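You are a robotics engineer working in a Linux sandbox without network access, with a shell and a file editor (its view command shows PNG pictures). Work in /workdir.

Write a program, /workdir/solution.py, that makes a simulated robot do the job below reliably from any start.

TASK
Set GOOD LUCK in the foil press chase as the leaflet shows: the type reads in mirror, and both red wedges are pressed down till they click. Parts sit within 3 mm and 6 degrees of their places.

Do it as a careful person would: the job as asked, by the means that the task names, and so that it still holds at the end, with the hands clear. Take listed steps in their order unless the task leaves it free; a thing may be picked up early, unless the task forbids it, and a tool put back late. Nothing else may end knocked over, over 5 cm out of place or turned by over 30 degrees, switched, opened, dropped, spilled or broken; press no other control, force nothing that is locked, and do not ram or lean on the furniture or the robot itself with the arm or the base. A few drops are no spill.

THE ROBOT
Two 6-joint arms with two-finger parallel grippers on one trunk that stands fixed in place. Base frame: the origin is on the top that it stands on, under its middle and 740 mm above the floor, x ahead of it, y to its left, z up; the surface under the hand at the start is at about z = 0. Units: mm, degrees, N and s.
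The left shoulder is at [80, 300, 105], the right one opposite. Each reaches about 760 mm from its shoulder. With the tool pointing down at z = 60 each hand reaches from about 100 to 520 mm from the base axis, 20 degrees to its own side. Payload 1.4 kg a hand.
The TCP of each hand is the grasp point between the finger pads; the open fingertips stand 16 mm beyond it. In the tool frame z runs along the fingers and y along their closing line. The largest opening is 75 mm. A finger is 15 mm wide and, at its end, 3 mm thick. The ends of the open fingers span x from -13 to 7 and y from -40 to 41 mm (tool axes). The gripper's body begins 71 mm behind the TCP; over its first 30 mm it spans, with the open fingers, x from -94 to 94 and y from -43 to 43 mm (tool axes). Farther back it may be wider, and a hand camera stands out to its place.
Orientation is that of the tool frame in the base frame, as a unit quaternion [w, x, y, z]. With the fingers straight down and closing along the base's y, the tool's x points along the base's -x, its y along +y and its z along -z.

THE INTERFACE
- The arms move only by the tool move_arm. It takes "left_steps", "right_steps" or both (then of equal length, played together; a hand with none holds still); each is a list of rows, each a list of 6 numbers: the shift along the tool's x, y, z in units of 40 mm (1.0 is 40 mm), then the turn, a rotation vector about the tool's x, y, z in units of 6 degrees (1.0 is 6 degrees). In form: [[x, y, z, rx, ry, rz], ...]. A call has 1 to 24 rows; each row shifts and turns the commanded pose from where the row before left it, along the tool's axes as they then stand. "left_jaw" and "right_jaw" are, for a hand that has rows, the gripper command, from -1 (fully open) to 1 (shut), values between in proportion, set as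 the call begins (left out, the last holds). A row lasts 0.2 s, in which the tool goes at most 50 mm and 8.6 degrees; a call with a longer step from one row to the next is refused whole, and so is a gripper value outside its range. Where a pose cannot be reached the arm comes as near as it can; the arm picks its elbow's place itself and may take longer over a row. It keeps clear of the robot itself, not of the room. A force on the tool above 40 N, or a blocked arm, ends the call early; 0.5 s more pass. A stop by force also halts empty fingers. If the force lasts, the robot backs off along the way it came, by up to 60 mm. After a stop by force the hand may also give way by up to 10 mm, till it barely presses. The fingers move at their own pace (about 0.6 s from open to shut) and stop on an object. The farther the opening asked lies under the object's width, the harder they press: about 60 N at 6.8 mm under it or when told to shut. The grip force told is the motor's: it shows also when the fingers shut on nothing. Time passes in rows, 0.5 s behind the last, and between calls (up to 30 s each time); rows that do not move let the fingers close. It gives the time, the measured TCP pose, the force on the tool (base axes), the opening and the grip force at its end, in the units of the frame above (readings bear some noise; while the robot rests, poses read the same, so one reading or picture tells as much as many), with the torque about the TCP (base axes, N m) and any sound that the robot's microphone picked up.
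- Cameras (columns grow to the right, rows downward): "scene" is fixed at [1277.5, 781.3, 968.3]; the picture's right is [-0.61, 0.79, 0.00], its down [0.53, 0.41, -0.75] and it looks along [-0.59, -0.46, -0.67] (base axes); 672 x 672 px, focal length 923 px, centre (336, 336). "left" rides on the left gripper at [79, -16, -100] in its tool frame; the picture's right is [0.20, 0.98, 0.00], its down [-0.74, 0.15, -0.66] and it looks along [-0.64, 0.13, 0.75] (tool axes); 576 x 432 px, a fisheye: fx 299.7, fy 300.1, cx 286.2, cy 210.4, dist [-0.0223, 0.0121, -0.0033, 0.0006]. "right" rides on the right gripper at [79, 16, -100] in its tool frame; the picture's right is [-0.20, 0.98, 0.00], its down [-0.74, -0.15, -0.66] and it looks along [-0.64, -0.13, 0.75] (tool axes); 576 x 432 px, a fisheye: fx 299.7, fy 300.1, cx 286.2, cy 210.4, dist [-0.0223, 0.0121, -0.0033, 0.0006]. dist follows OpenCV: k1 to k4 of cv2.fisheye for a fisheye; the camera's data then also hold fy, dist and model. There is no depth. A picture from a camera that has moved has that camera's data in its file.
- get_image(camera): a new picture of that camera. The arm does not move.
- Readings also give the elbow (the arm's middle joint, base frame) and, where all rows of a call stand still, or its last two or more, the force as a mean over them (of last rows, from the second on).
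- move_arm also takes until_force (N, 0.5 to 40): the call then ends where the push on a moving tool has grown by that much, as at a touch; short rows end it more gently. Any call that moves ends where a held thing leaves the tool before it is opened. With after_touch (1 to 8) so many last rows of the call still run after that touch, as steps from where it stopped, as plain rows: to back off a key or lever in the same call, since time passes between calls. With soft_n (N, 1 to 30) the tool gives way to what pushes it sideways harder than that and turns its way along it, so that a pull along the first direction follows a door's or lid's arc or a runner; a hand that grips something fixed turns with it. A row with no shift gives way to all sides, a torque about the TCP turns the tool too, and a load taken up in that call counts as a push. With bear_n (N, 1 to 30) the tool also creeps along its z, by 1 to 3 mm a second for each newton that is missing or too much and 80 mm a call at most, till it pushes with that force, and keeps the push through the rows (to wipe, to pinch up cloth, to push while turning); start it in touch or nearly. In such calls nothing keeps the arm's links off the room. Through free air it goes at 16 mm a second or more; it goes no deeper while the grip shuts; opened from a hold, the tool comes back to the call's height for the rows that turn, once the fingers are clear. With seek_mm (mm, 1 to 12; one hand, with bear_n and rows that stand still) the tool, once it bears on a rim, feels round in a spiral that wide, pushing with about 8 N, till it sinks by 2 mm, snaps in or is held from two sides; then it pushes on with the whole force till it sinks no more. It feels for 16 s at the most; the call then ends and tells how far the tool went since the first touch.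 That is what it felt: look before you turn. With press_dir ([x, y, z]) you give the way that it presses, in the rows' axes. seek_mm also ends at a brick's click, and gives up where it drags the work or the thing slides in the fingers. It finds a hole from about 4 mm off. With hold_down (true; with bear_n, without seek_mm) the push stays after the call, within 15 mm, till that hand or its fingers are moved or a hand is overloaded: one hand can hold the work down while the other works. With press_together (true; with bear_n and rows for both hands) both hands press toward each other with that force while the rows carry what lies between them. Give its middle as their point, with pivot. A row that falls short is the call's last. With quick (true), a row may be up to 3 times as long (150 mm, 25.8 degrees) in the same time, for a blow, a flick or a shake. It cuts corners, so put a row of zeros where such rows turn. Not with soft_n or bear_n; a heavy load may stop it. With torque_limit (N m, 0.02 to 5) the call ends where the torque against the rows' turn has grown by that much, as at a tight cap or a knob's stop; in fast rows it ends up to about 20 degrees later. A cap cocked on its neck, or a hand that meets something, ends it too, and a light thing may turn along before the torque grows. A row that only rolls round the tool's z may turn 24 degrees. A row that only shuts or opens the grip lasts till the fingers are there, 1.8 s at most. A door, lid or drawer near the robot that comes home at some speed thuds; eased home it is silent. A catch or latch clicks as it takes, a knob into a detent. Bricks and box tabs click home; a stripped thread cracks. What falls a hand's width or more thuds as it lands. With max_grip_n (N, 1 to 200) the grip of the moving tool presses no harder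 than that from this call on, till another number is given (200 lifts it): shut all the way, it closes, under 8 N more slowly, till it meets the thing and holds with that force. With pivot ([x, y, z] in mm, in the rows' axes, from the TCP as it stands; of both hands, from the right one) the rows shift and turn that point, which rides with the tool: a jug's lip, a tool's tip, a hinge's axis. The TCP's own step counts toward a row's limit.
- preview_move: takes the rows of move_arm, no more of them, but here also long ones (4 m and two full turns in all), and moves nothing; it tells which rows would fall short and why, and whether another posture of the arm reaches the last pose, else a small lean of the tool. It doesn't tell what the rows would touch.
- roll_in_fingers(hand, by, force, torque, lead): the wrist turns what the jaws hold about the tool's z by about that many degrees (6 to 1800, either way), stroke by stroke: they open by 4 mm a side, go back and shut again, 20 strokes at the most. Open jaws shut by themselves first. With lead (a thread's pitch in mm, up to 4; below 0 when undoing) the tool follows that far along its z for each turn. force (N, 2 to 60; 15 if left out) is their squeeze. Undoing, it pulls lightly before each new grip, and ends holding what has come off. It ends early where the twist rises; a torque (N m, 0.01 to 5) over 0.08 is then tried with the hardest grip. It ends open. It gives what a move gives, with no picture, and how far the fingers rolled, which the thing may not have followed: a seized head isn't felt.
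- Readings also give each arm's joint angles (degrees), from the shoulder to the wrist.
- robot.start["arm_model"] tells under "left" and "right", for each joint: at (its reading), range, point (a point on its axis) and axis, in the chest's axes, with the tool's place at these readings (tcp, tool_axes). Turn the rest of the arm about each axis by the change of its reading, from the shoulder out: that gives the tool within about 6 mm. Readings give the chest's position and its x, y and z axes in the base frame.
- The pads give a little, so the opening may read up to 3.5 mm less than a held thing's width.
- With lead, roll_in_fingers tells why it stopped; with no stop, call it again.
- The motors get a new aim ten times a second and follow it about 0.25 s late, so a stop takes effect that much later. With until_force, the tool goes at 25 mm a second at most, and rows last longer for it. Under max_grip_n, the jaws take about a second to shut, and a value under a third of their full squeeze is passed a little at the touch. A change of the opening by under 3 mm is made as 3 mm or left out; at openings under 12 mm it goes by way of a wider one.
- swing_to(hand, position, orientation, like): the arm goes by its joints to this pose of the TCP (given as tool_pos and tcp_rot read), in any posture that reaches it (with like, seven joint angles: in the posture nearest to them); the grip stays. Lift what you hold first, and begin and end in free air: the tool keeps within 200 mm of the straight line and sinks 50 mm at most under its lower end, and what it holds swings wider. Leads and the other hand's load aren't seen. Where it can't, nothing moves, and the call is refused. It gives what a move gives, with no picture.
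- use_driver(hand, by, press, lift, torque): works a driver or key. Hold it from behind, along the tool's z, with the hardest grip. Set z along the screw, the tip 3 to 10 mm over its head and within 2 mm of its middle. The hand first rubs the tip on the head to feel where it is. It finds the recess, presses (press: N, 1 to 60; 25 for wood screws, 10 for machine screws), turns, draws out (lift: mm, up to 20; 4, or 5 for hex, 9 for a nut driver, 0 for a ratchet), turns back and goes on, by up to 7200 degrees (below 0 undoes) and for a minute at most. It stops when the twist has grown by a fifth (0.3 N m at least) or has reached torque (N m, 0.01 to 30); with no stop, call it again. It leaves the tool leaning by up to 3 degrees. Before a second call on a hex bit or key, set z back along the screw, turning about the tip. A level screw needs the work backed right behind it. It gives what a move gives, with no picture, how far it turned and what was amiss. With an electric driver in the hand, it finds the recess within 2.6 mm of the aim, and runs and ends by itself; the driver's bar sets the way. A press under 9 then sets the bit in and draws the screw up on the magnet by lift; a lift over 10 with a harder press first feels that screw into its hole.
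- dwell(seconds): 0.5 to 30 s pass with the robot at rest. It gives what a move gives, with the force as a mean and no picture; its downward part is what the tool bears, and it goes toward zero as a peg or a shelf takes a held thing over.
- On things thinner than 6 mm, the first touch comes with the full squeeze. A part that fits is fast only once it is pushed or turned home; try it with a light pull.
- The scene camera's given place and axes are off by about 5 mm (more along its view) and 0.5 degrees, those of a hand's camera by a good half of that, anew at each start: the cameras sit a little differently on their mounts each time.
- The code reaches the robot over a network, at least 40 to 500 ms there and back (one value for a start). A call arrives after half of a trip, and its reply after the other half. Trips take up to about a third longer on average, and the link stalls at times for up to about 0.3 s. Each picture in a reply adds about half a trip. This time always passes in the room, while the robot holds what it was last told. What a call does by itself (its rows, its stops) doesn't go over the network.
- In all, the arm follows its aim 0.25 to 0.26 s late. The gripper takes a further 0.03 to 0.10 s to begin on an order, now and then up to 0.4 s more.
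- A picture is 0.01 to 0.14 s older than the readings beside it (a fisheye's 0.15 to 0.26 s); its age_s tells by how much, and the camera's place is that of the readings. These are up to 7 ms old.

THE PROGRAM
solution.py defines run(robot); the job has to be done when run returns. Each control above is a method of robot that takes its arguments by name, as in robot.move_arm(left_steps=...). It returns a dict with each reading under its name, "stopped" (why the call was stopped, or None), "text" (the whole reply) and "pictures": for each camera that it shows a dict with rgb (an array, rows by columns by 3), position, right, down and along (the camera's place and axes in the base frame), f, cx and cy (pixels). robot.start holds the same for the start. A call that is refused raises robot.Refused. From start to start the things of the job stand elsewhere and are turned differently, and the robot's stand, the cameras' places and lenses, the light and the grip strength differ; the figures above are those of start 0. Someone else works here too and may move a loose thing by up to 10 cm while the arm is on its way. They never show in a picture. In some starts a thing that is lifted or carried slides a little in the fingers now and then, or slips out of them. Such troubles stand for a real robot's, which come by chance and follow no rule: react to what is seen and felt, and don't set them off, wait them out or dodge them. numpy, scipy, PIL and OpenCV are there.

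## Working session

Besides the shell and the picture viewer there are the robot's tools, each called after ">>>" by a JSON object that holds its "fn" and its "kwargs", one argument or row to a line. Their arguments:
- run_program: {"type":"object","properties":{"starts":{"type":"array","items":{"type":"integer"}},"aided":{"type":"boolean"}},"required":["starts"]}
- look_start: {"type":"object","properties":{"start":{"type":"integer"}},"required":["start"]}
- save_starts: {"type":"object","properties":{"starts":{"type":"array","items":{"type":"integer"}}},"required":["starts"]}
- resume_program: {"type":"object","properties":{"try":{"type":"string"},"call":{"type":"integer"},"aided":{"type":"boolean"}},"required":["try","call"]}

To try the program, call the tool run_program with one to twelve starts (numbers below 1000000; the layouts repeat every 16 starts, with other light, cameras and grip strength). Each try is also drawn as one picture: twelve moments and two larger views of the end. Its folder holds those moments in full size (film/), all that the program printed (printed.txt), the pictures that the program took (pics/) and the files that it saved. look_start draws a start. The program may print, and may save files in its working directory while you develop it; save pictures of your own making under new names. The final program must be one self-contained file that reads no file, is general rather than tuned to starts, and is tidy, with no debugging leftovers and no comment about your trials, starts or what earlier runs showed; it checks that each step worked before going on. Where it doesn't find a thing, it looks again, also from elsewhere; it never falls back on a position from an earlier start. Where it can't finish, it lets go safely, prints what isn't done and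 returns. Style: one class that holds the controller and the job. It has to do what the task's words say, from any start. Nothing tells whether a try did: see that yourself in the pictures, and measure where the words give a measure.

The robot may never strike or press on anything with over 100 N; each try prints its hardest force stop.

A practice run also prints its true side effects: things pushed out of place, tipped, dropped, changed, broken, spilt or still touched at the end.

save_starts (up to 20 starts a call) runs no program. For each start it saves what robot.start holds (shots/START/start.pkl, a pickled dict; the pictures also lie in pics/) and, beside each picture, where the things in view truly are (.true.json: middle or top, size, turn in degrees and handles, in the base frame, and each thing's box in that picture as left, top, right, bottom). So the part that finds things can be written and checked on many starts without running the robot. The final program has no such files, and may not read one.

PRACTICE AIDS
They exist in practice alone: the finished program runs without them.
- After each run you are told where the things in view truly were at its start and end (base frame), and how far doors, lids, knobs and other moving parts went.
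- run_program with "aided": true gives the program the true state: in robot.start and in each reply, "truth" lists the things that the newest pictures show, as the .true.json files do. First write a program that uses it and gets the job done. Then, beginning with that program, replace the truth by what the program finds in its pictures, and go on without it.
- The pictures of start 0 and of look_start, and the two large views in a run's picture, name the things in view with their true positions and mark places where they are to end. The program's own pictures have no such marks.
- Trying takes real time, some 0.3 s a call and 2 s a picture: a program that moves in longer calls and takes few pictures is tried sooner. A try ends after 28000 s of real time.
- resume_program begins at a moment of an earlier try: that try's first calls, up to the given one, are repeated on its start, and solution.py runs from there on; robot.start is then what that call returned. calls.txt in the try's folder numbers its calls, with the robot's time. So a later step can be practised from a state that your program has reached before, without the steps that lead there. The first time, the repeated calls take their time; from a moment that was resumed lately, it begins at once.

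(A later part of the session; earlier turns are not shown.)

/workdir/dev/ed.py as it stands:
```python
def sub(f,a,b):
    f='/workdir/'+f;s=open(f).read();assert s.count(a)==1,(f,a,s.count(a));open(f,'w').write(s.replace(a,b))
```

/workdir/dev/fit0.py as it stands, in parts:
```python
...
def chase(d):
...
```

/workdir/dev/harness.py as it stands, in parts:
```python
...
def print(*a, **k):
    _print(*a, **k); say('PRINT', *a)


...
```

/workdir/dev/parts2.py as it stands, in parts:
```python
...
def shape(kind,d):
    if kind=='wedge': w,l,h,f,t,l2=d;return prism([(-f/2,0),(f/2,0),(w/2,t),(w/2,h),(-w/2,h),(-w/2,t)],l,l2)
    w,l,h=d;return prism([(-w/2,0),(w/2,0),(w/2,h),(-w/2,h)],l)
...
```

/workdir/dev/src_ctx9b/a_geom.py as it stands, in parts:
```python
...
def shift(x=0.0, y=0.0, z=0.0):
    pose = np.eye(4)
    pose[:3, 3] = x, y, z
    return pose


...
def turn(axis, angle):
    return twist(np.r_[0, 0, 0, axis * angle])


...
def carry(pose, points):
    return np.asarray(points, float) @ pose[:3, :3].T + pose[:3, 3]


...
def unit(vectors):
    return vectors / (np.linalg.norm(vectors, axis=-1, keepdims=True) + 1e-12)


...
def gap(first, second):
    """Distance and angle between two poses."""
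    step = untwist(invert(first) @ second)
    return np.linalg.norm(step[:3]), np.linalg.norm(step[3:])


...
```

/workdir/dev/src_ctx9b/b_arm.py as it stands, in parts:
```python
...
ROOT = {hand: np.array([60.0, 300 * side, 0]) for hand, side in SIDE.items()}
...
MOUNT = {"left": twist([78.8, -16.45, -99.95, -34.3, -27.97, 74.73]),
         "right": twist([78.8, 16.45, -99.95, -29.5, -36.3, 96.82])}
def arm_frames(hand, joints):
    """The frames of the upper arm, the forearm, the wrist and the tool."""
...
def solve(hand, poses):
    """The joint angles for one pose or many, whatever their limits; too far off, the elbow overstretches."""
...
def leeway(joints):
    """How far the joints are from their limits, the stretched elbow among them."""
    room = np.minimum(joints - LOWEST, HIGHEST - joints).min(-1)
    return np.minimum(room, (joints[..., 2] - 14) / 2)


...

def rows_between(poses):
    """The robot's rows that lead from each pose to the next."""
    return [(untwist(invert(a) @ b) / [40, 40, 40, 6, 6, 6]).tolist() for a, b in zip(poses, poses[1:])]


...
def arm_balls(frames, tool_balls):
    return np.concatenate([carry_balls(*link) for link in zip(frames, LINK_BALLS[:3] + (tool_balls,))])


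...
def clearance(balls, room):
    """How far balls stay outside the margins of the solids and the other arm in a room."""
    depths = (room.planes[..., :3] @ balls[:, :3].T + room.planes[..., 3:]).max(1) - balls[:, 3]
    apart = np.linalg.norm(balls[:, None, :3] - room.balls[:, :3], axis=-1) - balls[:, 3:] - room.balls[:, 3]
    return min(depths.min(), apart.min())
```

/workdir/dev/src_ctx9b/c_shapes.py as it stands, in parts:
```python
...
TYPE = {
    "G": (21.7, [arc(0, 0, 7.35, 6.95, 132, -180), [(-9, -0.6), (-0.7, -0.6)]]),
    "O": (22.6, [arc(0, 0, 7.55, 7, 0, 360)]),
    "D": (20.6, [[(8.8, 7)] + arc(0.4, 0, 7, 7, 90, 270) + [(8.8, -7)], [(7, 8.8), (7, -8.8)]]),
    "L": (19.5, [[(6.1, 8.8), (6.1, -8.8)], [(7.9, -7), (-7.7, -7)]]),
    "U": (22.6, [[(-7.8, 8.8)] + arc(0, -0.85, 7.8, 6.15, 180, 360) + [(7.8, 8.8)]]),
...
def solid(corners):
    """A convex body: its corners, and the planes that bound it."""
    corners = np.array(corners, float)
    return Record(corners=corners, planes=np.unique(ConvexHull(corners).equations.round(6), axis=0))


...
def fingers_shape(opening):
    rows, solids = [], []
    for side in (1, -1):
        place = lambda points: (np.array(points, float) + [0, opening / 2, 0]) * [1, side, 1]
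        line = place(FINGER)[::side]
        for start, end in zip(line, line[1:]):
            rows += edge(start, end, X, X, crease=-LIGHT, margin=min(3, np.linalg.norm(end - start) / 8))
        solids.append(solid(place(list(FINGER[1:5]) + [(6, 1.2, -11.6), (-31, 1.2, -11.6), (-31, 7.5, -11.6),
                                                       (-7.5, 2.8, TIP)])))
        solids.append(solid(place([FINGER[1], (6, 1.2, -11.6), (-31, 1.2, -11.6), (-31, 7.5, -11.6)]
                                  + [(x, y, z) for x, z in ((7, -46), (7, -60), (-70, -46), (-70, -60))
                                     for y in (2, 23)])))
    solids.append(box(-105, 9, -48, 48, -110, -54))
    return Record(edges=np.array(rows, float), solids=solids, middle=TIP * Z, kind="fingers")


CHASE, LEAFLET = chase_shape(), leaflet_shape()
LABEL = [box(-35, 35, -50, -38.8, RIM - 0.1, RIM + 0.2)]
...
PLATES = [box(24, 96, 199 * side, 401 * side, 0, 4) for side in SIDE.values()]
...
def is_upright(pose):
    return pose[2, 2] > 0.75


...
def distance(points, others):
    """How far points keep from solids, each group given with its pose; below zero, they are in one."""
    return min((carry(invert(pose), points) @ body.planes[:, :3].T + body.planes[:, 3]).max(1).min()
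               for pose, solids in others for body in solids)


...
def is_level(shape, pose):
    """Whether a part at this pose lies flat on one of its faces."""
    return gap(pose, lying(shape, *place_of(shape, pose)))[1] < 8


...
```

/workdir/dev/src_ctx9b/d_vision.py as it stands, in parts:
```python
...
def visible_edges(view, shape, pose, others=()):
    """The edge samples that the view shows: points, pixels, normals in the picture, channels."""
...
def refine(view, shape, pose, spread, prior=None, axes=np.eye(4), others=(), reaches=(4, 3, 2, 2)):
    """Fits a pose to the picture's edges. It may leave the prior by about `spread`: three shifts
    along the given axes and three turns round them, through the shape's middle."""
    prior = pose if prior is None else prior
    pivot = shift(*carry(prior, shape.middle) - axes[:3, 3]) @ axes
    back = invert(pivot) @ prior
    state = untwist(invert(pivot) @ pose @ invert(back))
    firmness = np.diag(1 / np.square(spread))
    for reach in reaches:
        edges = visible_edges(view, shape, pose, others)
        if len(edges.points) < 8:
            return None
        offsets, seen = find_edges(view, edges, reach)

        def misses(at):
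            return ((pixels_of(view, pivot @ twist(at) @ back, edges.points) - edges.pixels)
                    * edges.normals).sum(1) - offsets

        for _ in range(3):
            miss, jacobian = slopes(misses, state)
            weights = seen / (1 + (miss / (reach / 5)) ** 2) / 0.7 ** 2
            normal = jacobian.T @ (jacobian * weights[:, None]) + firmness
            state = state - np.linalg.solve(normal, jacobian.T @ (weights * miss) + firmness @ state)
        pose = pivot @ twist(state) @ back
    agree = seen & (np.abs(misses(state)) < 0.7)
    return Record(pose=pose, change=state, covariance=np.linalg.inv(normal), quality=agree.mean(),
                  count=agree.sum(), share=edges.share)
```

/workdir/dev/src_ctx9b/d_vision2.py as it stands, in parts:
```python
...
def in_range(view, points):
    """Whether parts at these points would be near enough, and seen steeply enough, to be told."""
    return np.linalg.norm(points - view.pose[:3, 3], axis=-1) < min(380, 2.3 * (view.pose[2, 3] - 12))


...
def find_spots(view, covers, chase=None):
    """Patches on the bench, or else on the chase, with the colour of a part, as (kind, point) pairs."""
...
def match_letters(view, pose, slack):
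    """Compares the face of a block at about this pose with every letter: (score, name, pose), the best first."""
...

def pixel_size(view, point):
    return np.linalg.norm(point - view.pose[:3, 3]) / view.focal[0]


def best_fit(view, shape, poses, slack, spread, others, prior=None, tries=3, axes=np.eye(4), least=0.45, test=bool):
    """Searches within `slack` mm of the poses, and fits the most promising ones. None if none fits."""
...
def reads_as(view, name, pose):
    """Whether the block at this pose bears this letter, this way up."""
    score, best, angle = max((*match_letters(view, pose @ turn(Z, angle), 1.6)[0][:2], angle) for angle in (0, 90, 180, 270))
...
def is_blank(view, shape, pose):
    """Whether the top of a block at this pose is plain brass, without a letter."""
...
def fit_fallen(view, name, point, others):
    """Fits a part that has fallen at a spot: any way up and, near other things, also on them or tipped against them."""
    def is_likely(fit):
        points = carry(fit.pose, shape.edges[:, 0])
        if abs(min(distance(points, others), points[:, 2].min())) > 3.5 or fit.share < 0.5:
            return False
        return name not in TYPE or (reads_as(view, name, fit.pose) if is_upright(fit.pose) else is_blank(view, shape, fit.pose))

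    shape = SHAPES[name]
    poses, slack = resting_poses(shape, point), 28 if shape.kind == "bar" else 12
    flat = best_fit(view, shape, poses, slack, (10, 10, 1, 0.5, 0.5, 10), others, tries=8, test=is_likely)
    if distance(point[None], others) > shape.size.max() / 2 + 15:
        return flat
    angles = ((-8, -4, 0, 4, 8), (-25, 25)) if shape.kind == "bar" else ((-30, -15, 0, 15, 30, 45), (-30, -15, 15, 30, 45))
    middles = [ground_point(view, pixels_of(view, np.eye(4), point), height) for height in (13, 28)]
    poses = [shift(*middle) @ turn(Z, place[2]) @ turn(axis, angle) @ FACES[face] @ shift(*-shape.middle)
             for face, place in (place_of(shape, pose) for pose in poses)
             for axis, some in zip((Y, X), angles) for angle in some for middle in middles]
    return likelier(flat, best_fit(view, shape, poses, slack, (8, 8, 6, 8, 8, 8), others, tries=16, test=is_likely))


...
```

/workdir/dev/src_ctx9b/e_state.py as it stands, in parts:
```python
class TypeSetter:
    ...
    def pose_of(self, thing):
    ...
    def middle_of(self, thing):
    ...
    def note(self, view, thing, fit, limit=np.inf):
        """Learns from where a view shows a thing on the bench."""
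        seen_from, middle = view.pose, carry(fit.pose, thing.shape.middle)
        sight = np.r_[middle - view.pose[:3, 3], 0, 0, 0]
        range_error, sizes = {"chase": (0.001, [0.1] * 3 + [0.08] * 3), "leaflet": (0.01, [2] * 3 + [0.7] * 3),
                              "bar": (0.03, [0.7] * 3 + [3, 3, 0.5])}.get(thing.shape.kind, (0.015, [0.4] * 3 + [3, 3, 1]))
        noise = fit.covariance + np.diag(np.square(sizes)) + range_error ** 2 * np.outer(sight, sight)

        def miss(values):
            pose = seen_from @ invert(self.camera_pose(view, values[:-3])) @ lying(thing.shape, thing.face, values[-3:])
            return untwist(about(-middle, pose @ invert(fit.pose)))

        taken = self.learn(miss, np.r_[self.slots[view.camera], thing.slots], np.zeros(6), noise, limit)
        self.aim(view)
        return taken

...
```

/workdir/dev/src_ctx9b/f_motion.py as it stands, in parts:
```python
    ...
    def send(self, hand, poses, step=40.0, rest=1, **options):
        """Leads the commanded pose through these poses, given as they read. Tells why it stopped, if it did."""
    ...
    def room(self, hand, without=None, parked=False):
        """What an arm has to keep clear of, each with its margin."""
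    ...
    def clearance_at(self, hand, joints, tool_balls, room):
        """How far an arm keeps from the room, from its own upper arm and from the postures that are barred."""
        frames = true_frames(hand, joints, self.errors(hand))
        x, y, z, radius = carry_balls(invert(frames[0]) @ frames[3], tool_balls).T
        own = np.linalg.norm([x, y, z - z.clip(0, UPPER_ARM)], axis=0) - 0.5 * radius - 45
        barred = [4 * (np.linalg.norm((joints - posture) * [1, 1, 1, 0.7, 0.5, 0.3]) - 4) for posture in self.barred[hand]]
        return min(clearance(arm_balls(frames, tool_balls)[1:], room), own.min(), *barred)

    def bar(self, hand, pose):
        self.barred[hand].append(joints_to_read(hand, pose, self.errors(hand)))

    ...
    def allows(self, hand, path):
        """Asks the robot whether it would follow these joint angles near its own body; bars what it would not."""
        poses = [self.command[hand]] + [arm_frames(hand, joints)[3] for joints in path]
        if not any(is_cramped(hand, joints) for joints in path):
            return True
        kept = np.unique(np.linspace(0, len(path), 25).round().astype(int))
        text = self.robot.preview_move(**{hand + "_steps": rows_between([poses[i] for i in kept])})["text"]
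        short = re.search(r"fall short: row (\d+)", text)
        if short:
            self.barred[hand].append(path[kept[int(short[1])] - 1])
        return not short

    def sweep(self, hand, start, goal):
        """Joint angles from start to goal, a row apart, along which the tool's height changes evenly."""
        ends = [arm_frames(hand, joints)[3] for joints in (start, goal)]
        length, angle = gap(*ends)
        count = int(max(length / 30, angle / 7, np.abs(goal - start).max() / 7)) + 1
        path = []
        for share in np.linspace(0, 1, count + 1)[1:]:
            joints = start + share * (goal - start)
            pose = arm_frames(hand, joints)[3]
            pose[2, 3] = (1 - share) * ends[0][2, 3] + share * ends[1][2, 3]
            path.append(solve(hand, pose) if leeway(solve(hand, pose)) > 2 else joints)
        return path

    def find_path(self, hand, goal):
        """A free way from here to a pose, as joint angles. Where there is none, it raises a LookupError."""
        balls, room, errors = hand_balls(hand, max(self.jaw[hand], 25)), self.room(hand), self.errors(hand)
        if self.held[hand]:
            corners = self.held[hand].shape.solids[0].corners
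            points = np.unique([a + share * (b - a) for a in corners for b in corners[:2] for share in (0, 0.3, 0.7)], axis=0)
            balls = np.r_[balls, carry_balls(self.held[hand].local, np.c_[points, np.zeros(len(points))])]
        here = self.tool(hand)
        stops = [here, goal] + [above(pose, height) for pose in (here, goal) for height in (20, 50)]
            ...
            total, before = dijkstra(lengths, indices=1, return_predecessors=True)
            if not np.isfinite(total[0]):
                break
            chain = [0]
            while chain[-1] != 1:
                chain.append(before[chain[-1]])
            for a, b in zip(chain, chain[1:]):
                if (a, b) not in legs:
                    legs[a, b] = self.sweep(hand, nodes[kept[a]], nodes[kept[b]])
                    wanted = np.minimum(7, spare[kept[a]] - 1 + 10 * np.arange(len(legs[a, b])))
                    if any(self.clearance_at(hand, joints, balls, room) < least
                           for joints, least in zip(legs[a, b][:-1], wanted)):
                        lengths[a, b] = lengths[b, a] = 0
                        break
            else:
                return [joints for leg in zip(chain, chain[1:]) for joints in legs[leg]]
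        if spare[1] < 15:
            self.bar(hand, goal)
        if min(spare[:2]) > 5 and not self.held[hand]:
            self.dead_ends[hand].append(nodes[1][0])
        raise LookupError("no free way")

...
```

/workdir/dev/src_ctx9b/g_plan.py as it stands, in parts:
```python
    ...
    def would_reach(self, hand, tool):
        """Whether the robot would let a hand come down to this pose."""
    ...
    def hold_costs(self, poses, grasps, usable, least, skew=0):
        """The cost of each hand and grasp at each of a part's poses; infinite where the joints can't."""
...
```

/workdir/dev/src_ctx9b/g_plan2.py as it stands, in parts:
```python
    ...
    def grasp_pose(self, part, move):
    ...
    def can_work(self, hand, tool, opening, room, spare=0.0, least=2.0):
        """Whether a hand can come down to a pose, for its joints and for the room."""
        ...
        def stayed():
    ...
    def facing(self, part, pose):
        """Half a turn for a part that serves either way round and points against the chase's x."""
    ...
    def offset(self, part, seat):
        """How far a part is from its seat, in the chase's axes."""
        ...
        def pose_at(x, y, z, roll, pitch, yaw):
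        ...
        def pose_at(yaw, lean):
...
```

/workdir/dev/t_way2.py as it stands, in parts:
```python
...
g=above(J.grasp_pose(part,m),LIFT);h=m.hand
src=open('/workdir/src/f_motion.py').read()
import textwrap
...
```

```bash
cd /workdir && cat src/h_job.py; cat dev/harness.py
```

```text
    # ------------------------------------------------------------ the job

    def find_fixtures(self):
        """Finds the chase and the leaflet's stand; the arms draw back if they hide one of them."""
        for hand in SIDE:
            self.find_fingers(self.take_view(hand))
        for swing, roll in ((-12, 40), (-30, 75), (15, 0), (None, None)):
            for camera in ["scene", *self.outlook]:
                missing = [shape for shape in (CHASE, LEAFLET) if not getattr(self, shape.kind)]
                view = missing and self.take_view(camera)
                for shape in missing:
                    fit = find_fixture(view, shape)
                    if fit:
                        setattr(self, shape.kind, self.new_thing(shape.kind, shape, fit.pose))
                        self.note(view, getattr(self, shape.kind), fit)
            if self.chase and self.leaflet and len(self.outlook) == 2 or swing is None:
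                break
            for hand, side in SIDE.items():
                with suppress(LookupError):
                    self.drive(hand, aimed(hand, swing, *PARKED[1:], roll=-side * roll))
                if hand not in self.outlook:
                    self.find_fingers(self.take_view(hand))
        if not (self.chase and self.outlook):
            raise RuntimeError("the chase was not found")

    def loose(self, name):
        return [part for part in self.parts if part.name == name and part.seat is None]

    def has_all(self, names=NAMES):
        return all(sum(part.name == name for part in self.parts) >= NAMES.count(name) for name in names)

    def find(self, name):
        """Makes sure that a loose part of this name is on the map. One that was lost is first sought where it was."""
        if name in self.last_seen:
            self.survey(lambda: self.has_all([name]), self.last_seen.pop(name), 70, 8, name)
        if not self.survey(lambda: self.loose(name), self.middle_of(self.chase), 300, 30, name):
            raise RuntimeError("it was not found")
        for part in self.loose(name):
            if name in TYPE and part.face:
                self.inspect(part)

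    def inspect(self, part):
        """Looks at a block from all round, till its letter has been read from close by or in three pictures.

        A toppled one that shows no letter is turned over as it lies."""
        def is_read():
            if self.knows(part) and part.seen and (part.face or part.where == "chase"):
                fit = read_side(part.seen, part.name, self.pose_of(part), part.where == "bench",
                                self.neighbours(part, self.middle_of(part)))
                if fit:
                    self.add_part(part.seen, part.name, fit, [part]).sure = True
            return not self.knows(part) or part.sure and not part.face

        facing, sightings = place_of(part.shape, self.pose_of(part))[1][2], 0
        for angle in (0, 180, 90, 270):
            before = part.seen
            self.survey(is_read, self.middle_of(part), 25, 1, side=turn(Z, facing + angle)[:3, 0])
            sightings += part.seen is not before
        part.sure |= sightings > 2
        if not part.face and not is_read():
            self.forget(part)

    def recover(self):
        """Gets the working hand clear and empty."""
        hand = self.working
        if hand and self.tool(hand)[2, 3] < 50:
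            self.rise(hand)
        if hand and self.held[hand]:
            self.put_aside(self.held[hand])

    def advance(self, name, seat):
        """Makes one move that brings a part of this name towards its seat."""
        known = self.loose(name)
        self.find(name)
        for part in self.loose(name):
            if all(part is not other for other in known) and self.is_seated(part, seat):
                part.seat = seat
                return
        if not self.loose(name):
            return
        part, move = self.choose(name, seat)
        if not move and part.where == "chase":
            self.forget(part)
            raise RuntimeError("it lies in the chase where no hand can take it")
        if not move:
            self.drag(part)
        elif self.grip(part, move):
            self.misses = 0
            self.rise(move.hand)
            if move.seats:
                self.insert(part, seat, move.goal)
            else:
                self.set_down(part, move.goal)
        else:
            self.misses += 1

    def part_in(self, seat):
        return next((part for part in self.parts if np.array_equal(part.seat, seat)), None)

    def is_set(self, seat):
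        part = self.part_in(seat)
        return bool(part) and (part.name != "wedge" or part.clicked)

    def set_part(self, name, seat):
        """Fills a seat, move by move, and starts afresh after a trouble. A wedge has to click, too."""
        clicks, presses, troubles = self.clicks, 0, []
        for _ in range(36):
            part = self.part_in(seat)
            if part and self.clicks > clicks:
                part.clicked = True
            if self.is_set(seat):
                return
            try:
                if troubles:
                    self.recover()
                if part:
                    presses += 1
                    self.lock(part, (presses - 1) % 3)
                    if presses % 3 == 0 and self.clicks == clicks:
                        part.seat = None
                        raise RuntimeError("it did not click")
                else:
                    self.advance(name, seat)
            except self.mishaps as trouble:
                self.misses += 1
                troubles.append(str(trouble))
                if troubles.count(troubles[-1]) > 5:
                    break
        raise RuntimeError(f"the {name}: " + (", ".join(dict.fromkeys(troubles)) or "it did not get into its seat"))

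    def check(self):
        """Looks at the letters and wedges that are set, and tells whether all are still in their seats."""
        parts = [part for part in self.parts if part.seat is not None and part.shape.kind in ("type", "wedge")]
        for part in parts:
            part.seen = None
        return self.verify(parts, 8)

    def let_go(self):
        """Leaves both hands empty and clear of the work."""
        for act in (self.recover, lambda: self.park("left"), lambda: self.park("right")):
            try:
                act()
            except self.mishaps as trouble:
                print("While drawing back:", trouble)

    def set_type(self):
        """Sets the bar, the spacers and the letters, and sets anew what has been disturbed meanwhile."""
        for _ in range(3):
            for name, seat in SEATS[:-2]:
                self.set_part(name, seat)
            if self.check():
                return
        raise RuntimeError("the type does not stay in its seats")

    def do_job(self):
        try:
            self.find_fixtures()
            self.survey(self.has_all, self.middle_of(self.chase))
            self.set_type()
            for name, seat in SEATS[-2:]:
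                self.set_part(name, seat)
            self.check()
        except self.mishaps as trouble:
            print("Stopped:", trouble)
        finally:
            self.let_go()
        undone = [name for name, seat in SEATS if not self.is_set(seat)]
        print("Not done: " + ", ".join(undone) if undone else "GOOD LUCK is set, and both wedges have clicked.")


def run(robot):
    TypeSetter(robot).do_job()


# ======== development harness (not part of the final program)
import pickle, os, time, traceback, base64, zlib, sys
np.set_printoptions(precision=2, suppress=True, linewidth=200)
TRACE = []
LOOKS = {}
SAVE_LOOKS = True


_print = print
def print(*a, **k):
    _print(*a, **k); say('PRINT', *a)


def say(*a, **k):
    TRACE.append(' '.join(map(str, a)))
    with open(TRACE_FILE, 'a') as f: f.write(TRACE[-1] + '\n')


TRACE_FILE = 'trace.txt'


class Logged:
    def __init__(s, robot):
        s.r, s.log, s.n, s.truth = robot, [], 0, None
        s.Refused = robot.Refused
        s.start = robot.start
        s.truth = robot.start.get('truth')
        s.log.append(('start', {}, s.strip(robot.start)))

    def strip(s, r):
        r = dict(r)
        r['pictures'] = {c: {**p, 'rgb': cv2.imencode('.png', p['rgb'])[1]} for c, p in r.get('pictures', {}).items()}
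        return r

    def __getattr__(s, name):
        def call(**k):
            s.n += 1
            try:
                r = getattr(s.r, name)(**k)
            except s.Refused as e:
                s.log.append((name, k, ('refused', str(e)))); say('REFUSED', e); raise
            s.log.append((name, k, s.strip(r)))
            if r.get('truth'): s.truth = r['truth']
            if name == 'preview_move':
                if 'short' in r['text']: say(f'  [{s.n}] preview', r['text'][:110])
            elif name != 'get_image':
                if r.get('stopped'): say(f'  [{s.n}] STOPPED', r['stopped'])
                for key in r:
                    if 'sound' in key or 'heard' in key: say(f'  [{s.n}]', key, r[key])
            return r
        return call


def overlay(J, view, tag=''):
    im = view.image.astype(np.uint8)[..., ::-1].copy()
    im = cv2.resize(im, None, fx=2, fy=2, interpolation=cv2.INTER_CUBIC)
    for t in J.parts + [J.chase, J.leaflet]:
        if t:
            for a in visible_edges(view, t.shape, J.pose_of(t)).pixels:
                cv2.circle(im, tuple(np.round(((a + .5) * 2 - .5) * 16).astype(int)), 14,
                           (255, 255, 0) if t.seen is view else (0, 0, 255), -1, cv2.LINE_AA, 4)
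    cv2.putText(im, f'{J.robot.n} {tag}', (3, 22), 0, .8, (0, 255, 255), 2)
    os.makedirs(DBG, exist_ok=True)
    cv2.imwrite(f'{DBG}/{J.robot.n:04d}.jpg', im, [cv2.IMWRITE_JPEG_QUALITY, 85])


def describe(a):
    if isinstance(a, Record):
        if hasattr(a, 'shape'): return f'<{a.name}>'
        if hasattr(a, 'stroke'): return f'<{a.hand} nip {a.grasp[:3, 3].round()} z {a.grasp[:3, 2].round(2)} skew {a.skew:.0f} stroke {a.stroke.round()}>'
        if hasattr(a, 'grasp'): return f'<{a.hand} lean {np.degrees(np.arctan2(-a.grasp[2,0], -a.grasp[2,2])):.0f} seats {a.seats} n {a.count} skew {a.skew} goal {a.goal[:2,3].round()}>'
        return '<rec>'
    if isinstance(a, np.ndarray) and a.shape == (4, 4): return f'{a[:3,3].round(1)}h{heading(a[:,0]):.0f}'
    if callable(a): return "fn"
    if isinstance(a, (list, tuple)): return " ".join(map(describe, a))
    return str(a)[:60]


def traced(name):
    old = getattr(TypeSetter, name, None)
    if not old: return
    def new(J, *a, **k):
        t0 = time.process_time()
        say(f"[{J.robot.n}] {J.reply['clock']:.0f}s > {name}", *map(describe, a), flush=True)
        try:
            r = old(J, *a, **k)
        except Exception as e:
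            if type(e) in (RuntimeError, LookupError): say(f'[{J.robot.n}] ! {name} raised', e); raise
            say(f'[{J.robot.n}] ! {name} raised Error', traceback.format_exc()[-900:]); raise
        if r is not None or name == 'plan': say(f'[{J.robot.n}] < {name}', describe(r), f'cpu {time.process_time() - t0:.1f}')
        return r
    setattr(TypeSetter, name, new)


_look = TypeSetter.look
def look(J, hand, *a, **k):
    old = list(J.parts)
    if SAVE_LOOKS: LOOKS[J.robot.n + 1] = (freeze(J), hand, [[i for i, p in enumerate(J.parts) if p is x] if isinstance(x, Record) else x for x in a])
    t0 = time.process_time()
    v = _look(J, hand, *a, **k)
    isin = lambda p, l: any(p is o for o in l)
    new = [(p.name, p.face, *J.middle_of(p)[:2].round().astype(int).tolist()) for p in J.parts if not isin(p, old)]
    gone = [p.name for p in old if not isin(p, J.parts)]
    say(f'  [{J.robot.n}] look {hand}', describe(J.tool(hand)), 'C' if J.chase.seen is v else '-', 'L' if J.leaflet and J.leaflet.seen is v else '-',
          ' '.join(p.name + {'bench': '', 'chase': '*'}.get(p.where, '^') for p in J.parts if p.seen is v and isin(p, old)), f'NEW {new}' if new else '', f'GONE {gone}' if gone else '', f'{time.process_time() - t0:.1f}s')
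    overlay(J, v)
    return v
TypeSetter.look = look
for _n in ('find_fixtures', 'survey', 'plan', 'grip', 'plan_drag', 'set_down', 'insert', 'set_part', 'lock', 'check', 'verify', 'let_go', 'drag', 'put_aside', 'recover', 'inspect', 'add_part_no', 'drive_no', 'enter', 'advance_no'): traced(_n)
DBG = 'dbg'


def show_map(J):
    for p in J.parts: say('   ', p.name, p.where, p.face, J.middle_of(p).round(1), round(heading(J.pose_of(p)[:, 0]), 1))
    say('    chase', J.state[J.chase.slots], 'leaflet', J.leaflet and J.state[J.leaflet.slots])
    for h in SIDE: say('   ', h, J.errors(h))


def freeze(J):
    d = dict(vars(J)); d.pop('robot'); d.pop('mishaps'); d['stands'] = []
    d['views'] = {c: Record(**{k: x for k, x in vars(v).items() if k in ('bend', 'focal', 'centre', 'camera')}) for c, v in J.views.items()}
    import copy
    d = copy.copy(d); memo = {}
    def cp(t):
        if t is None: return None
        if id(t) not in memo: memo[id(t)] = Record(**{**vars(t), 'seen': None, 'shape': None})
        return memo[id(t)]
    d['parts'] = [cp(p) for p in J.parts]; d['chase'] = cp(J.chase); d['leaflet'] = cp(J.leaflet)
    d['held'] = {h: cp(p) for h, p in J.held.items()}
    d['reply'] = {k: x for k, x in J.reply.items() if k != 'pictures'}
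    return zlib.compress(pickle.dumps(d), 1)


def thaw(J, blob):
    vars(J).update(pickle.loads(zlib.decompress(blob)))
    for k in ('swings', 'dead_ends'): vars(J).setdefault(k, {h: [] for h in SIDE})
    for p in J.parts: p.shape = SHAPES[p.name]; p.clicked = getattr(p, 'clicked', False); p.sure = getattr(p, 'sure', True)
    J.chase.shape = CHASE; J.chase.sure = True
    if J.leaflet: J.leaflet.shape = LEAFLET; J.leaflet.sure = True


def checkpoint(J):
    os.makedirs('ck', exist_ok=True)
    open(f'ck/{J.robot.n}.bin', 'wb').write(freeze(J)); say(f'[{J.robot.n}] checkpoint')


_lead = TypeSetter.lead
def lead(J, part, *a, **k):
    r = _lead(J, part, *a, **k); h = part.where; seat = J.dev_seat
    if np.linalg.norm(J.offset(part, seat)[:3]) < 25: say(f'    [{J.robot.n}] stage', part.name, 'at', J.offset(part, seat).round(1), 'F', (J.pose_of(J.chase)[:3, :3].T @ J.reply[h + '_wrist_force']).round(1), 'open', J.reply[h + '_opening'])
    return r
TypeSetter.lead = lead
_send = TypeSetter.send
def send(J, *a, **k):
    try: return _send(J, *a, **k)
    except RuntimeError as e: say(f'[{J.robot.n}] !!', e); raise
TypeSetter.send = send
_set_part = TypeSetter.set_part
def set_part(J, *a):
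    if J.is_set(a[1]): return
    checkpoint(J); J.dev_seat = a[1]
    r = _set_part(J, *a)
    for p in J.parts:
        if p.seat is a[1] or p.seat is not None and (p.seat == a[1]).all(): say(f'[{J.robot.n}] SEATED', p.name, J.offset(p, p.seat).round(1))
    return r
TypeSetter.set_part = set_part
_held = TypeSetter.find_held
def find_held(J, view, *a):
    p = J.held[view.camera]; g = p.grip; r = _held(J, view, *a)
    if p.where in SIDE: say('    held', p.name, p.seen is view, untwist(about(-PAD * Z, p.local @ invert(g))).round(1), 'WIDE' * (g is not p.grip))
    return r
TypeSetter.find_held = find_held


def experiment(J):
    J.do_job()


def run(robot):
    R = Logged(robot)
    J = TypeSetter(R)
    try:
        if STATE:
            thaw(J, base64.b64decode(STATE)); R.n = STATE_CALL
        experiment(J)
    except Exception:
        say(traceback.format_exc()); print(traceback.format_exc()[-600:])
    finally:
        try: show_map(J)
        except Exception: pass
        pickle.dump(R.log, open('log.pkl', 'wb')); pickle.dump(LOOKS, open('looks.pkl', 'wb'))


_fit_fallen = fit_fallen
def fit_fallen(view, name, point, others):
    t0 = time.process_time(); f = _fit_fallen(view, name, point, others); shape = SHAPES[name]
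    say('    fallen?', point[:2].round(), f and (carry(f.pose, shape.middle).round(1), 'up', f.pose[2, :3].round(2), 'face', place_of(shape, f.pose)[0], round(float(f.score), 2), round(f.quality, 2)), f'{time.process_time() - t0:.1f}s')
    return f
_read_side = read_side
def read_side(view, name, pose, *a):
    f = _read_side(view, name, pose, *a)
    if f: say('    read_side', f and (carry(f.pose, SHAPES[name].middle).round(1), 'letter towards', f.pose[:3, 2].round(2), round(float(f.score), 2), round(f.quality, 2)))
    return f
```

```bash
cd /workdir && cp -r src dev/src_ctx10a && awk 'length>120{print FILENAME":"FNR": "length}' src/*.py | wc -l; awk 'length>120{print FILENAME":"FNR":"$0}' src/*.py; cat dev/ed.py; python -c "import pyflakes" ; python -c "import pycodestyle"
```

```text
27
src/b_arm.py:116:    camera = [(30, -6 * side, -88, 14), (58, -11 * side, -98, 14), (88, -28 * side, -108, 15), (88, -8 * side, -108, 15)]
src/c_shapes.py:191:TURRETS = [solid([carry(shift(*root + 3 * X) @ turn(Z, angle), (46, 19, z)) for angle in range(0, 360, 45) for z in (0, 140)])
src/d_vision.py:136:        scores = ((step * np.abs(step) - skew * edges.either[:, None]) / (step ** 2 + skew + 25)).sum(0) / (len(step) + 10)
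src/d_vision2.py:114:    score, best, angle = max((*match_letters(view, pose @ turn(Z, angle), 1.6)[0][:2], angle) for angle in (0, 90, 180, 270))
src/d_vision2.py:153:        return name not in TYPE or (reads_as(view, name, fit.pose) if is_upright(fit.pose) else is_blank(view, shape, fit.pose))
src/d_vision2.py:160:    angles = ((-8, -4, 0, 4, 8), (-25, 25)) if shape.kind == "bar" else ((-30, -15, 0, 15, 30, 45), (-30, -15, 15, 30, 45))
src/e_state.py:158:                              "bar": (0.03, [0.7] * 3 + [3, 3, 0.5])}.get(thing.shape.kind, (0.015, [0.4] * 3 + [3, 3, 1]))
src/e_state.py:187:        if edges.share < (0.6 if is_part and not sought else 0.25) or (is_part and not sought and not in_range(view, middle)):
src/e_state.py:212:        return [(np.eye(4), PLATES)] + [(self.pose_of(thing), thing.shape.solids) for thing in self.parts + [self.leaflet]
src/e_state.py:213:                                        if thing and (thing.where != "bench" or thing.seen is view or thing is self.leaflet)]
src/e_state.py:221:        if is_level(part.shape, fit.pose) and distance(self.middle_of(part)[None] * [1, 1, 0], [(chase, CHASE.solids)]) > 0.1:
src/e_state.py:232:            near = [part for part in around if part.where == "bench" and part.shape.kind == kind and part.name != "block"]
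src/e_state.py:247:        spots = find_spots(view, covers + [chase]) + find_spots(view, covers + [(chase[0], LABEL)] * (name == "spacer"), chase)
src/e_state.py:259:        fit = not thorough and best_fit(view, part.shape, [last], 3, (1.5, 0.5, 1, 0.5, 1, 0.5), others, last, axes=tool)
src/e_state.py:277:        rest = pose if part.seat is None else chase @ shift(self.offset(part, part.seat)[0]) @ part.seat @ self.facing(part, pose)
src/e_state.py:280:        poses = [pose] + [shift(*along * chase[:3, 0]) @ rest for along in (0, -3, 3, -6, 6, -9) if part.seat is not None]
src/f_motion.py:74:        barred = [4 * (np.linalg.norm((joints - posture) * [1, 1, 1, 0.7, 0.5, 0.3]) - 4) for posture in self.barred[hand]]
src/f_motion.py:116:            points = np.unique([a + share * (b - a) for a in corners for b in corners[:2] for share in (0, 0.3, 0.7)], axis=0)
src/f_motion.py:172:        poses = [arm_frames(hand, joints)[3] for joints in next((path for path in paths if self.allows(hand, path)), [])]
src/g_plan.py:21:            worth = [shown @ (wanted * (1 + 10 * doubtful)) * np.exp(5 * unit((tool @ MOUNT[hand])[:3, 3] - centre) @ side)
src/g_plan.py:71:        if self.allows(hand, np.r_[np.linspace(self.joints[hand], wide, 4)[1:], np.linspace(wide, hover, 5)[1:], [goal]]):
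src/g_plan.py:84:            cost = 6 + grasps.costs[usable] + (lean / 25) ** 2 + (14 - room).clip(0) / 4 + (low[..., 2] - 130).clip(0) / 5
src/g_plan.py:110:                               + [self.hold_costs(pose[None], grasps, usable, 4) for pose, usable in zip(seats, grasps.seating)])
src/g_plan2.py:12:                if all(self.would_reach(move.hand, tool) for tool in (self.grasp_pose(part, move), move.goal @ move.grasp)):
src/g_plan2.py:62:        if not stayed() or not self.can_work(hand, self.grasp_pose(part, move), opening, self.room(hand, part), -2.5, 0):
src/g_plan2.py:166:                    if (all(self.can_work(hand, shift(*share * stroke) @ tool, opening, rooms[hand]) for share in (0.5, 1))
src/g_plan2.py:316:            if self.can_work(hand, pose_at(yaw, lean), 0, room[hand], least=least) and self.would_reach(hand, pose_at(yaw, lean)):
def sub(f,a,b):
    f='/workdir/'+f;s=open(f).read();assert s.count(a)==1,(f,a,s.count(a));open(f,'w').write(s.replace(a,b))Traceback (most recent call last):
  File "<string>", line 1, in <module>
    import pyflakes
ModuleNotFoundError: No module named 'pyflakes'
Traceback (most recent call last):
  File "<string>", line 1, in <module>
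    import pycodestyle
ModuleNotFoundError: No module named 'pycodestyle'
```

```bash
cd /workdir && python - <<'E'
import ast,glob,collections,re
s=''.join(open(f).read() for f in sorted(glob.glob('src/[a-z]_*.py')))
t=ast.parse(s)
loads=collections.Counter(n.id for n in ast.walk(t) if isinstance(n,ast.Name) and isinstance(n.ctx,ast.Load))
attrs=collections.Counter(n.attr for n in ast.walk(t) if isinstance(n,ast.Attribute) and isinstance(n.ctx,ast.Load))
for n in t.body:
    if isinstance(n,ast.FunctionDef) and not loads[n.name]: print('unused fn',n.name)
    if isinstance(n,ast.Assign):
        for x in ast.walk(n):
            if isinstance(x,ast.Name) and isinstance(x.ctx,ast.Store) and not loads[x.id]: print('unused',x.id)
    if isinstance(n,(ast.Import,ast.ImportFrom)):
        for a in n.names:
            if not loads[a.asname or a.name]: print('unused import',a.name)
    if isinstance(n,ast.ClassDef):
        for m in n.body:
            if isinstance(m,ast.FunctionDef) and not attrs[m.name]: print('unused method',m.name)
for n in ast.walk(t):
    if isinstance(n,ast.Attribute) and isinstance(n.ctx,ast.Store) and not attrs[n.attr]: print('attr never read',n.attr)
    if isinstance(n,ast.FunctionDef):
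        l={x.id for x in ast.walk(n) if isinstance(x,ast.Name) and isinstance(x.ctx,ast.Load)}
        st={x.id for x in ast.walk(n) if isinstance(x,ast.Name) and isinstance(x.ctx,ast.Store)}|{a.arg for a in n.args.args}
        u=st-l-{'_'}
        if u: print(n.name,'unused locals',u)
    if isinstance(n,ast.Call) and getattr(n.func,'id','')=='Record':
        for k in n.keywords:
            if k.arg and not attrs[k.arg]: print('record field never read',k.arg)
E
```

```text
unused _
unused _
unused method __init__
sweep unused locals {'self'}
record field never read toppled
attr never read toppled
record field never read change
```

```bash
cd /workdir && cat > /tmp/tidy.py <<'E'
exec(open('/workdir/dev/ed.py').read())
sub('src/b_arm.py','''    camera = [(30, -6 * side, -88, 14), (58, -11 * side, -98, 14), (88, -28 * side, -108, 15), (88, -8 * side, -108, 15)]
''','''    camera = [(30, -6 * side, -88, 14), (58, -11 * side, -98, 14),
              (88, -28 * side, -108, 15), (88, -8 * side, -108, 15)]
''')
sub('src/b_arm.py','''def rows_between(poses):''','''def sweep(hand, start, goal):
    """Joint angles from start to goal, a row apart, along which the tool's height changes evenly."""
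    ends = [arm_frames(hand, joints)[3] for joints in (start, goal)]
    length, angle = gap(*ends)
    count = int(max(length / 30, angle / 7, np.abs(goal - start).max() / 7)) + 1
    path = []
    for share in np.linspace(0, 1, count + 1)[1:]:
        joints = start + share * (goal - start)
        pose = arm_frames(hand, joints)[3]
        pose[2, 3] = (1 - share) * ends[0][2, 3] + share * ends[1][2, 3]
        path.append(solve(hand, pose) if leeway(solve(hand, pose)) > 2 else joints)
    return path


def rows_between(poses):''')
s=open('/workdir/src/f_motion.py').read()
a=s.index('    def sweep(');b=s.index('    def find_path(')
open('/workdir/src/f_motion.py','w').write((s[:a]+s[b:]).replace('self.sweep(','sweep('))
sub('src/c_shapes.py','''TURRETS = [solid([carry(shift(*root + 3 * X) @ turn(Z, angle), (46, 19, z)) for angle in range(0, 360, 45) for z in (0, 140)])
           for root in ROOT.values()]''','''TURRETS = [solid([carry(shift(*root + 3 * X) @ turn(Z, angle), (46, 19, z))
                  for angle in range(0, 360, 45) for z in (0, 140)]) for root in ROOT.values()]''')
sub('src/c_shapes.py','''        place = lambda points: (np.array(points, float) + [0, opening / 2, 0]) * [1, side, 1]
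''','''        def place(points):
            return (np.array(points, float) + [0, opening / 2, 0]) * [1, side, 1]

''')
sub('src/d_vision.py','''        scores = ((step * np.abs(step) - skew * edges.either[:, None]) / (step ** 2 + skew + 25)).sum(0) / (len(step) + 10)
''','''        votes = (step * np.abs(step) - skew * edges.either[:, None]) / (step ** 2 + skew + 25)
        scores = votes.sum(0) / (len(step) + 10)
''')
sub('src/d_vision.py','''    return Record(pose=pose, change=state, covariance=np.linalg.inv(normal), quality=agree.mean(),
                  count=agree.sum(), share=edges.share)
''','''    return Record(pose=pose, covariance=np.linalg.inv(normal), quality=agree.mean(), count=agree.sum(),
                  share=edges.share)
''')
sub('src/d_vision2.py','''    score, best, angle = max((*match_letters(view, pose @ turn(Z, angle), 1.6)[0][:2], angle) for angle in (0, 90, 180, 270))
''','''    score, best, angle = max((*match_letters(view, pose @ turn(Z, angle), 1.6)[0][:2], angle)
                             for angle in (0, 90, 180, 270))
''')
sub('src/d_vision2.py','''        return name not in TYPE or (reads_as(view, name, fit.pose) if is_upright(fit.pose) else is_blank(view, shape, fit.pose))
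''','''        if name not in TYPE:
            return True
        return reads_as(view, name, fit.pose) if is_upright(fit.pose) else is_blank(view, shape, fit.pose)
''')
sub('src/d_vision2.py','''    angles = ((-8, -4, 0, 4, 8), (-25, 25)) if shape.kind == "bar" else ((-30, -15, 0, 15, 30, 45), (-30, -15, 15, 30, 45))
''','''    pitches = (-8, -4, 0, 4, 8) if shape.kind == "bar" else (-30, -15, 0, 15, 30, 45)
    rolls = (-25, 25) if shape.kind == "bar" else (-30, -15, 15, 30, 45)
''')
sub('src/d_vision2.py','for axis, some in zip((Y, X), angles) for angle in some for middle in middles]','for axis, angles in ((Y, pitches), (X, rolls)) for angle in angles for middle in middles]')
sub('src/e_state.py','''        range_error, sizes = {"chase": (0.001, [0.1] * 3 + [0.08] * 3), "leaflet": (0.01, [2] * 3 + [0.7] * 3),
                              "bar": (0.03, [0.7] * 3 + [3, 3, 0.5])}.get(thing.shape.kind, (0.015, [0.4] * 3 + [3, 3, 1]))
''','''        range_error, sizes = FIT_ERRORS.get(thing.shape.kind, FIT_ERRORS["small"])
''')
sub('src/d_vision2.py','''def pixel_size(view, point):''','''# How far a good fit may still be off: as a share of its range, and in three shifts and three turns.
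FIT_ERRORS = {"chase": (0.001, [0.1] * 3 + [0.08] * 3), "leaflet": (0.01, [2] * 3 + [0.7] * 3),
              "bar": (0.03, [0.7] * 3 + [3, 3, 0.5]), "small": (0.015, [0.4] * 3 + [3, 3, 1])}


def pixel_size(view, point):''')
sub('src/e_state.py','''        if edges.share < (0.6 if is_part and not sought else 0.25) or (is_part and not sought and not in_range(view, middle)):
''','''        in_passing = is_part and not sought
        if edges.share < (0.6 if in_passing else 0.25) or (in_passing and not in_range(view, middle)):
''')
sub('src/e_state.py','''        return [(np.eye(4), PLATES)] + [(self.pose_of(thing), thing.shape.solids) for thing in self.parts + [self.leaflet]
                                        if thing and (thing.where != "bench" or thing.seen is view or thing is self.leaflet)]
''','''        things = [part for part in self.parts if part.where != "bench" or part.seen is view] + [self.leaflet]
        return [(np.eye(4), PLATES)] + [(self.pose_of(thing), thing.shape.solids) for thing in things if thing]
''')
sub('src/e_state.py','''        if is_level(part.shape, fit.pose) and distance(self.middle_of(part)[None] * [1, 1, 0], [(chase, CHASE.solids)]) > 0.1:
''','''        foot = self.middle_of(part) * [1, 1, 0]
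        if is_level(part.shape, fit.pose) and distance(foot[None], [(chase, CHASE.solids)]) > 0.1:
''')
sub('src/e_state.py','''            near = [part for part in around if part.where == "bench" and part.shape.kind == kind and part.name != "block"]
''','''            near = [part for part in around
                    if part.where == "bench" and part.shape.kind == kind and part.name != "block"]
''')
sub('src/e_state.py','''        spots = find_spots(view, covers + [chase]) + find_spots(view, covers + [(chase[0], LABEL)] * (name == "spacer"), chase)
''','''        label = [(chase[0], LABEL)] if name == "spacer" else []
        spots = find_spots(view, covers + [chase]) + find_spots(view, covers + label, chase)
''')
sub('src/e_state.py','''        fit = not thorough and best_fit(view, part.shape, [last], 3, (1.5, 0.5, 1, 0.5, 1, 0.5), others, last, axes=tool)
''','''        fit = not thorough and best_fit(view, part.shape, [last], 3, (1.5, 0.5, 1, 0.5, 1, 0.5), others, last,
                                        axes=tool)
''')
sub('src/e_state.py','''        rest = pose if part.seat is None else chase @ shift(self.offset(part, part.seat)[0]) @ part.seat @ self.facing(part, pose)
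        if visible_edges(view, part.shape, rest, others).share < 0.25 or not in_range(view, pose[:3, 3]):
            return
        poses = [pose] + [shift(*along * chase[:3, 0]) @ rest for along in (0, -3, 3, -6, 6, -9) if part.seat is not None]
        spread = (3, 3, 3, 4, 4, 4) if part.seat is None else (6, 2, 2.5, 5, 5, 5) if sought else (6, 1, 0.5, 1, 1, 2)
        fit = best_fit(view, part.shape, poses, 6 if part.seat is None else 3, spread, others, rest, axes=chase,
                       least=0.3 if part.name == "bar" else 0.45)
''','''        rest, poses, slack, spread = pose, [pose], 6, (3, 3, 3, 4, 4, 4)
        if part.seat is not None:
            rest = chase @ shift(self.offset(part, part.seat)[0]) @ part.seat @ self.facing(part, pose)
            poses += [shift(*along * chase[:3, 0]) @ rest for along in (0, -3, 3, -6, 6, -9)]
            slack, spread = 3, (6, 2, 2.5, 5, 5, 5) if sought else (6, 1, 0.5, 1, 1, 2)
        if visible_edges(view, part.shape, rest, others).share < 0.25 or not in_range(view, pose[:3, 3]):
            return
        fit = best_fit(view, part.shape, poses, slack, spread, others, rest, axes=chase,
                       least=0.3 if part.name == "bar" else 0.45)
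''')
sub('src/f_motion.py','''        barred = [4 * (np.linalg.norm((joints - posture) * [1, 1, 1, 0.7, 0.5, 0.3]) - 4) for posture in self.barred[hand]]
        return min(clearance(arm_balls(frames, tool_balls)[1:], room), own.min(), *barred)
''','''        postures = [4 * (np.linalg.norm((joints - posture) * [1, 1, 1, 0.7, 0.5, 0.3]) - 4)
                    for posture in self.barred[hand]]
        return min(clearance(arm_balls(frames, tool_balls)[1:], room), own.min(), *postures)
''')
sub('src/f_motion.py','''            points = np.unique([a + share * (b - a) for a in corners for b in corners[:2] for share in (0, 0.3, 0.7)], axis=0)
''','''            points = np.unique([a + share * (b - a) for a, b, share in product(corners, corners[:2], (0, 0.3, 0.7))],
                               axis=0)
''')
sub('src/f_motion.py','''        poses = [arm_frames(hand, joints)[3] for joints in next((path for path in paths if self.allows(hand, path)), [])]
        if not poses:
            raise LookupError("the robot's body is in the way")
        stopped = self.send(hand, poses, 48, rest=2)
''','''        path = next((path for path in paths if self.allows(hand, path)), None)
        if not path:
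            raise LookupError("the robot's body is in the way")
        stopped = self.send(hand, [arm_frames(hand, joints)[3] for joints in path], 48, rest=2)
''')
sub('src/g_plan.py','''            worth = [shown @ (wanted * (1 + 10 * doubtful)) * np.exp(5 * unit((tool @ MOUNT[hand])[:3, 3] - centre) @ side)
                     / (1''','''            worth = [shown @ (wanted * (1 + 10 * doubtful))
                     * np.exp(5 * unit((tool @ MOUNT[hand])[:3, 3] - centre) @ side)
                     / (1''')
sub('src/g_plan.py','''        if self.allows(hand, np.r_[np.linspace(self.joints[hand], wide, 4)[1:], np.linspace(wide, hover, 5)[1:], [goal]]):
''','''        path = np.r_[np.linspace(self.joints[hand], wide, 4)[1:], np.linspace(wide, hover, 5)[1:], [goal]]
        if self.allows(hand, path):
''')
sub('src/g_plan.py','''            cost = 6 + grasps.costs[usable] + (lean / 25) ** 2 + (14 - room).clip(0) / 4 + (low[..., 2] - 130).clip(0) / 5
''','''            strain = (14 - room).clip(0) / 4 + (low[..., 2] - 130).clip(0) / 5
            cost = 6 + grasps.costs[usable] + (lean / 25) ** 2 + strain
''')
sub('src/g_plan.py','''                               + [self.hold_costs(pose[None], grasps, usable, 4) for pose, usable in zip(seats, grasps.seating)])
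''','''                               + [self.hold_costs(pose[None], grasps, usable, 4)
                                  for pose, usable in zip(seats, grasps.seating)])
''')
sub('src/g_plan2.py','''                if all(self.would_reach(move.hand, tool) for tool in (self.grasp_pose(part, move), move.goal @ move.grasp)):
''','''                ends = self.grasp_pose(part, move), move.goal @ move.grasp
                if all(self.would_reach(move.hand, tool) for tool in ends):
''')
sub('src/g_plan2.py','''        if not stayed() or not self.can_work(hand, self.grasp_pose(part, move), opening, self.room(hand, part), -2.5, 0):
''','''        if not (stayed() and self.can_work(hand, self.grasp_pose(part, move), opening, self.room(hand, part), -2.5, 0)):
''')
sub('src/g_plan2.py','''                    if (all(self.can_work(hand, shift(*share * stroke) @ tool, opening, rooms[hand]) for share in (0.5, 1))
                            and self.would_reach(hand, tool)):
''','''                    way = [shift(*share * stroke) @ tool for share in (0.5, 1)]
                    if all(self.can_work(hand, at, opening, rooms[hand]) for at in way) and self.would_reach(hand, tool):
''')
sub('src/g_plan2.py','''            if self.can_work(hand, pose_at(yaw, lean), 0, room[hand], least=least) and self.would_reach(hand, pose_at(yaw, lean)):
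''','''            tool = pose_at(yaw, lean)
            if self.can_work(hand, tool, 0, room[hand], least=least) and self.would_reach(hand, tool):
''')
import glob,re
for f in glob.glob('/workdir/src/*.py'):
    s=open(f).read()
    s=s.replace('self.barred','self.forbidden').replace('self.bar(','self.forbid(').replace('def bar(self','def forbid(self').replace('postures that are barred','forbidden postures').replace('from the forbidden postures','from forbidden postures').replace('; bars what it would not','; forbids what it would not')
    open(f,'w').write(s)
sub('dev/harness.py',"for k in ('swings', 'dead_ends')","for k in ('swings', 'dead_ends', 'forbidden')")
E
python /tmp/tidy.py && grep -n "barred\|\.change\b" src/*.py dev/harness.py | head; awk 'length>120{print FILENAME":"FNR":"$0}' src/*.py
```

```text
src/g_plan2.py:168:                    if all(self.can_work(hand, at, opening, rooms[hand]) for at in way) and self.would_reach(hand, tool):
```

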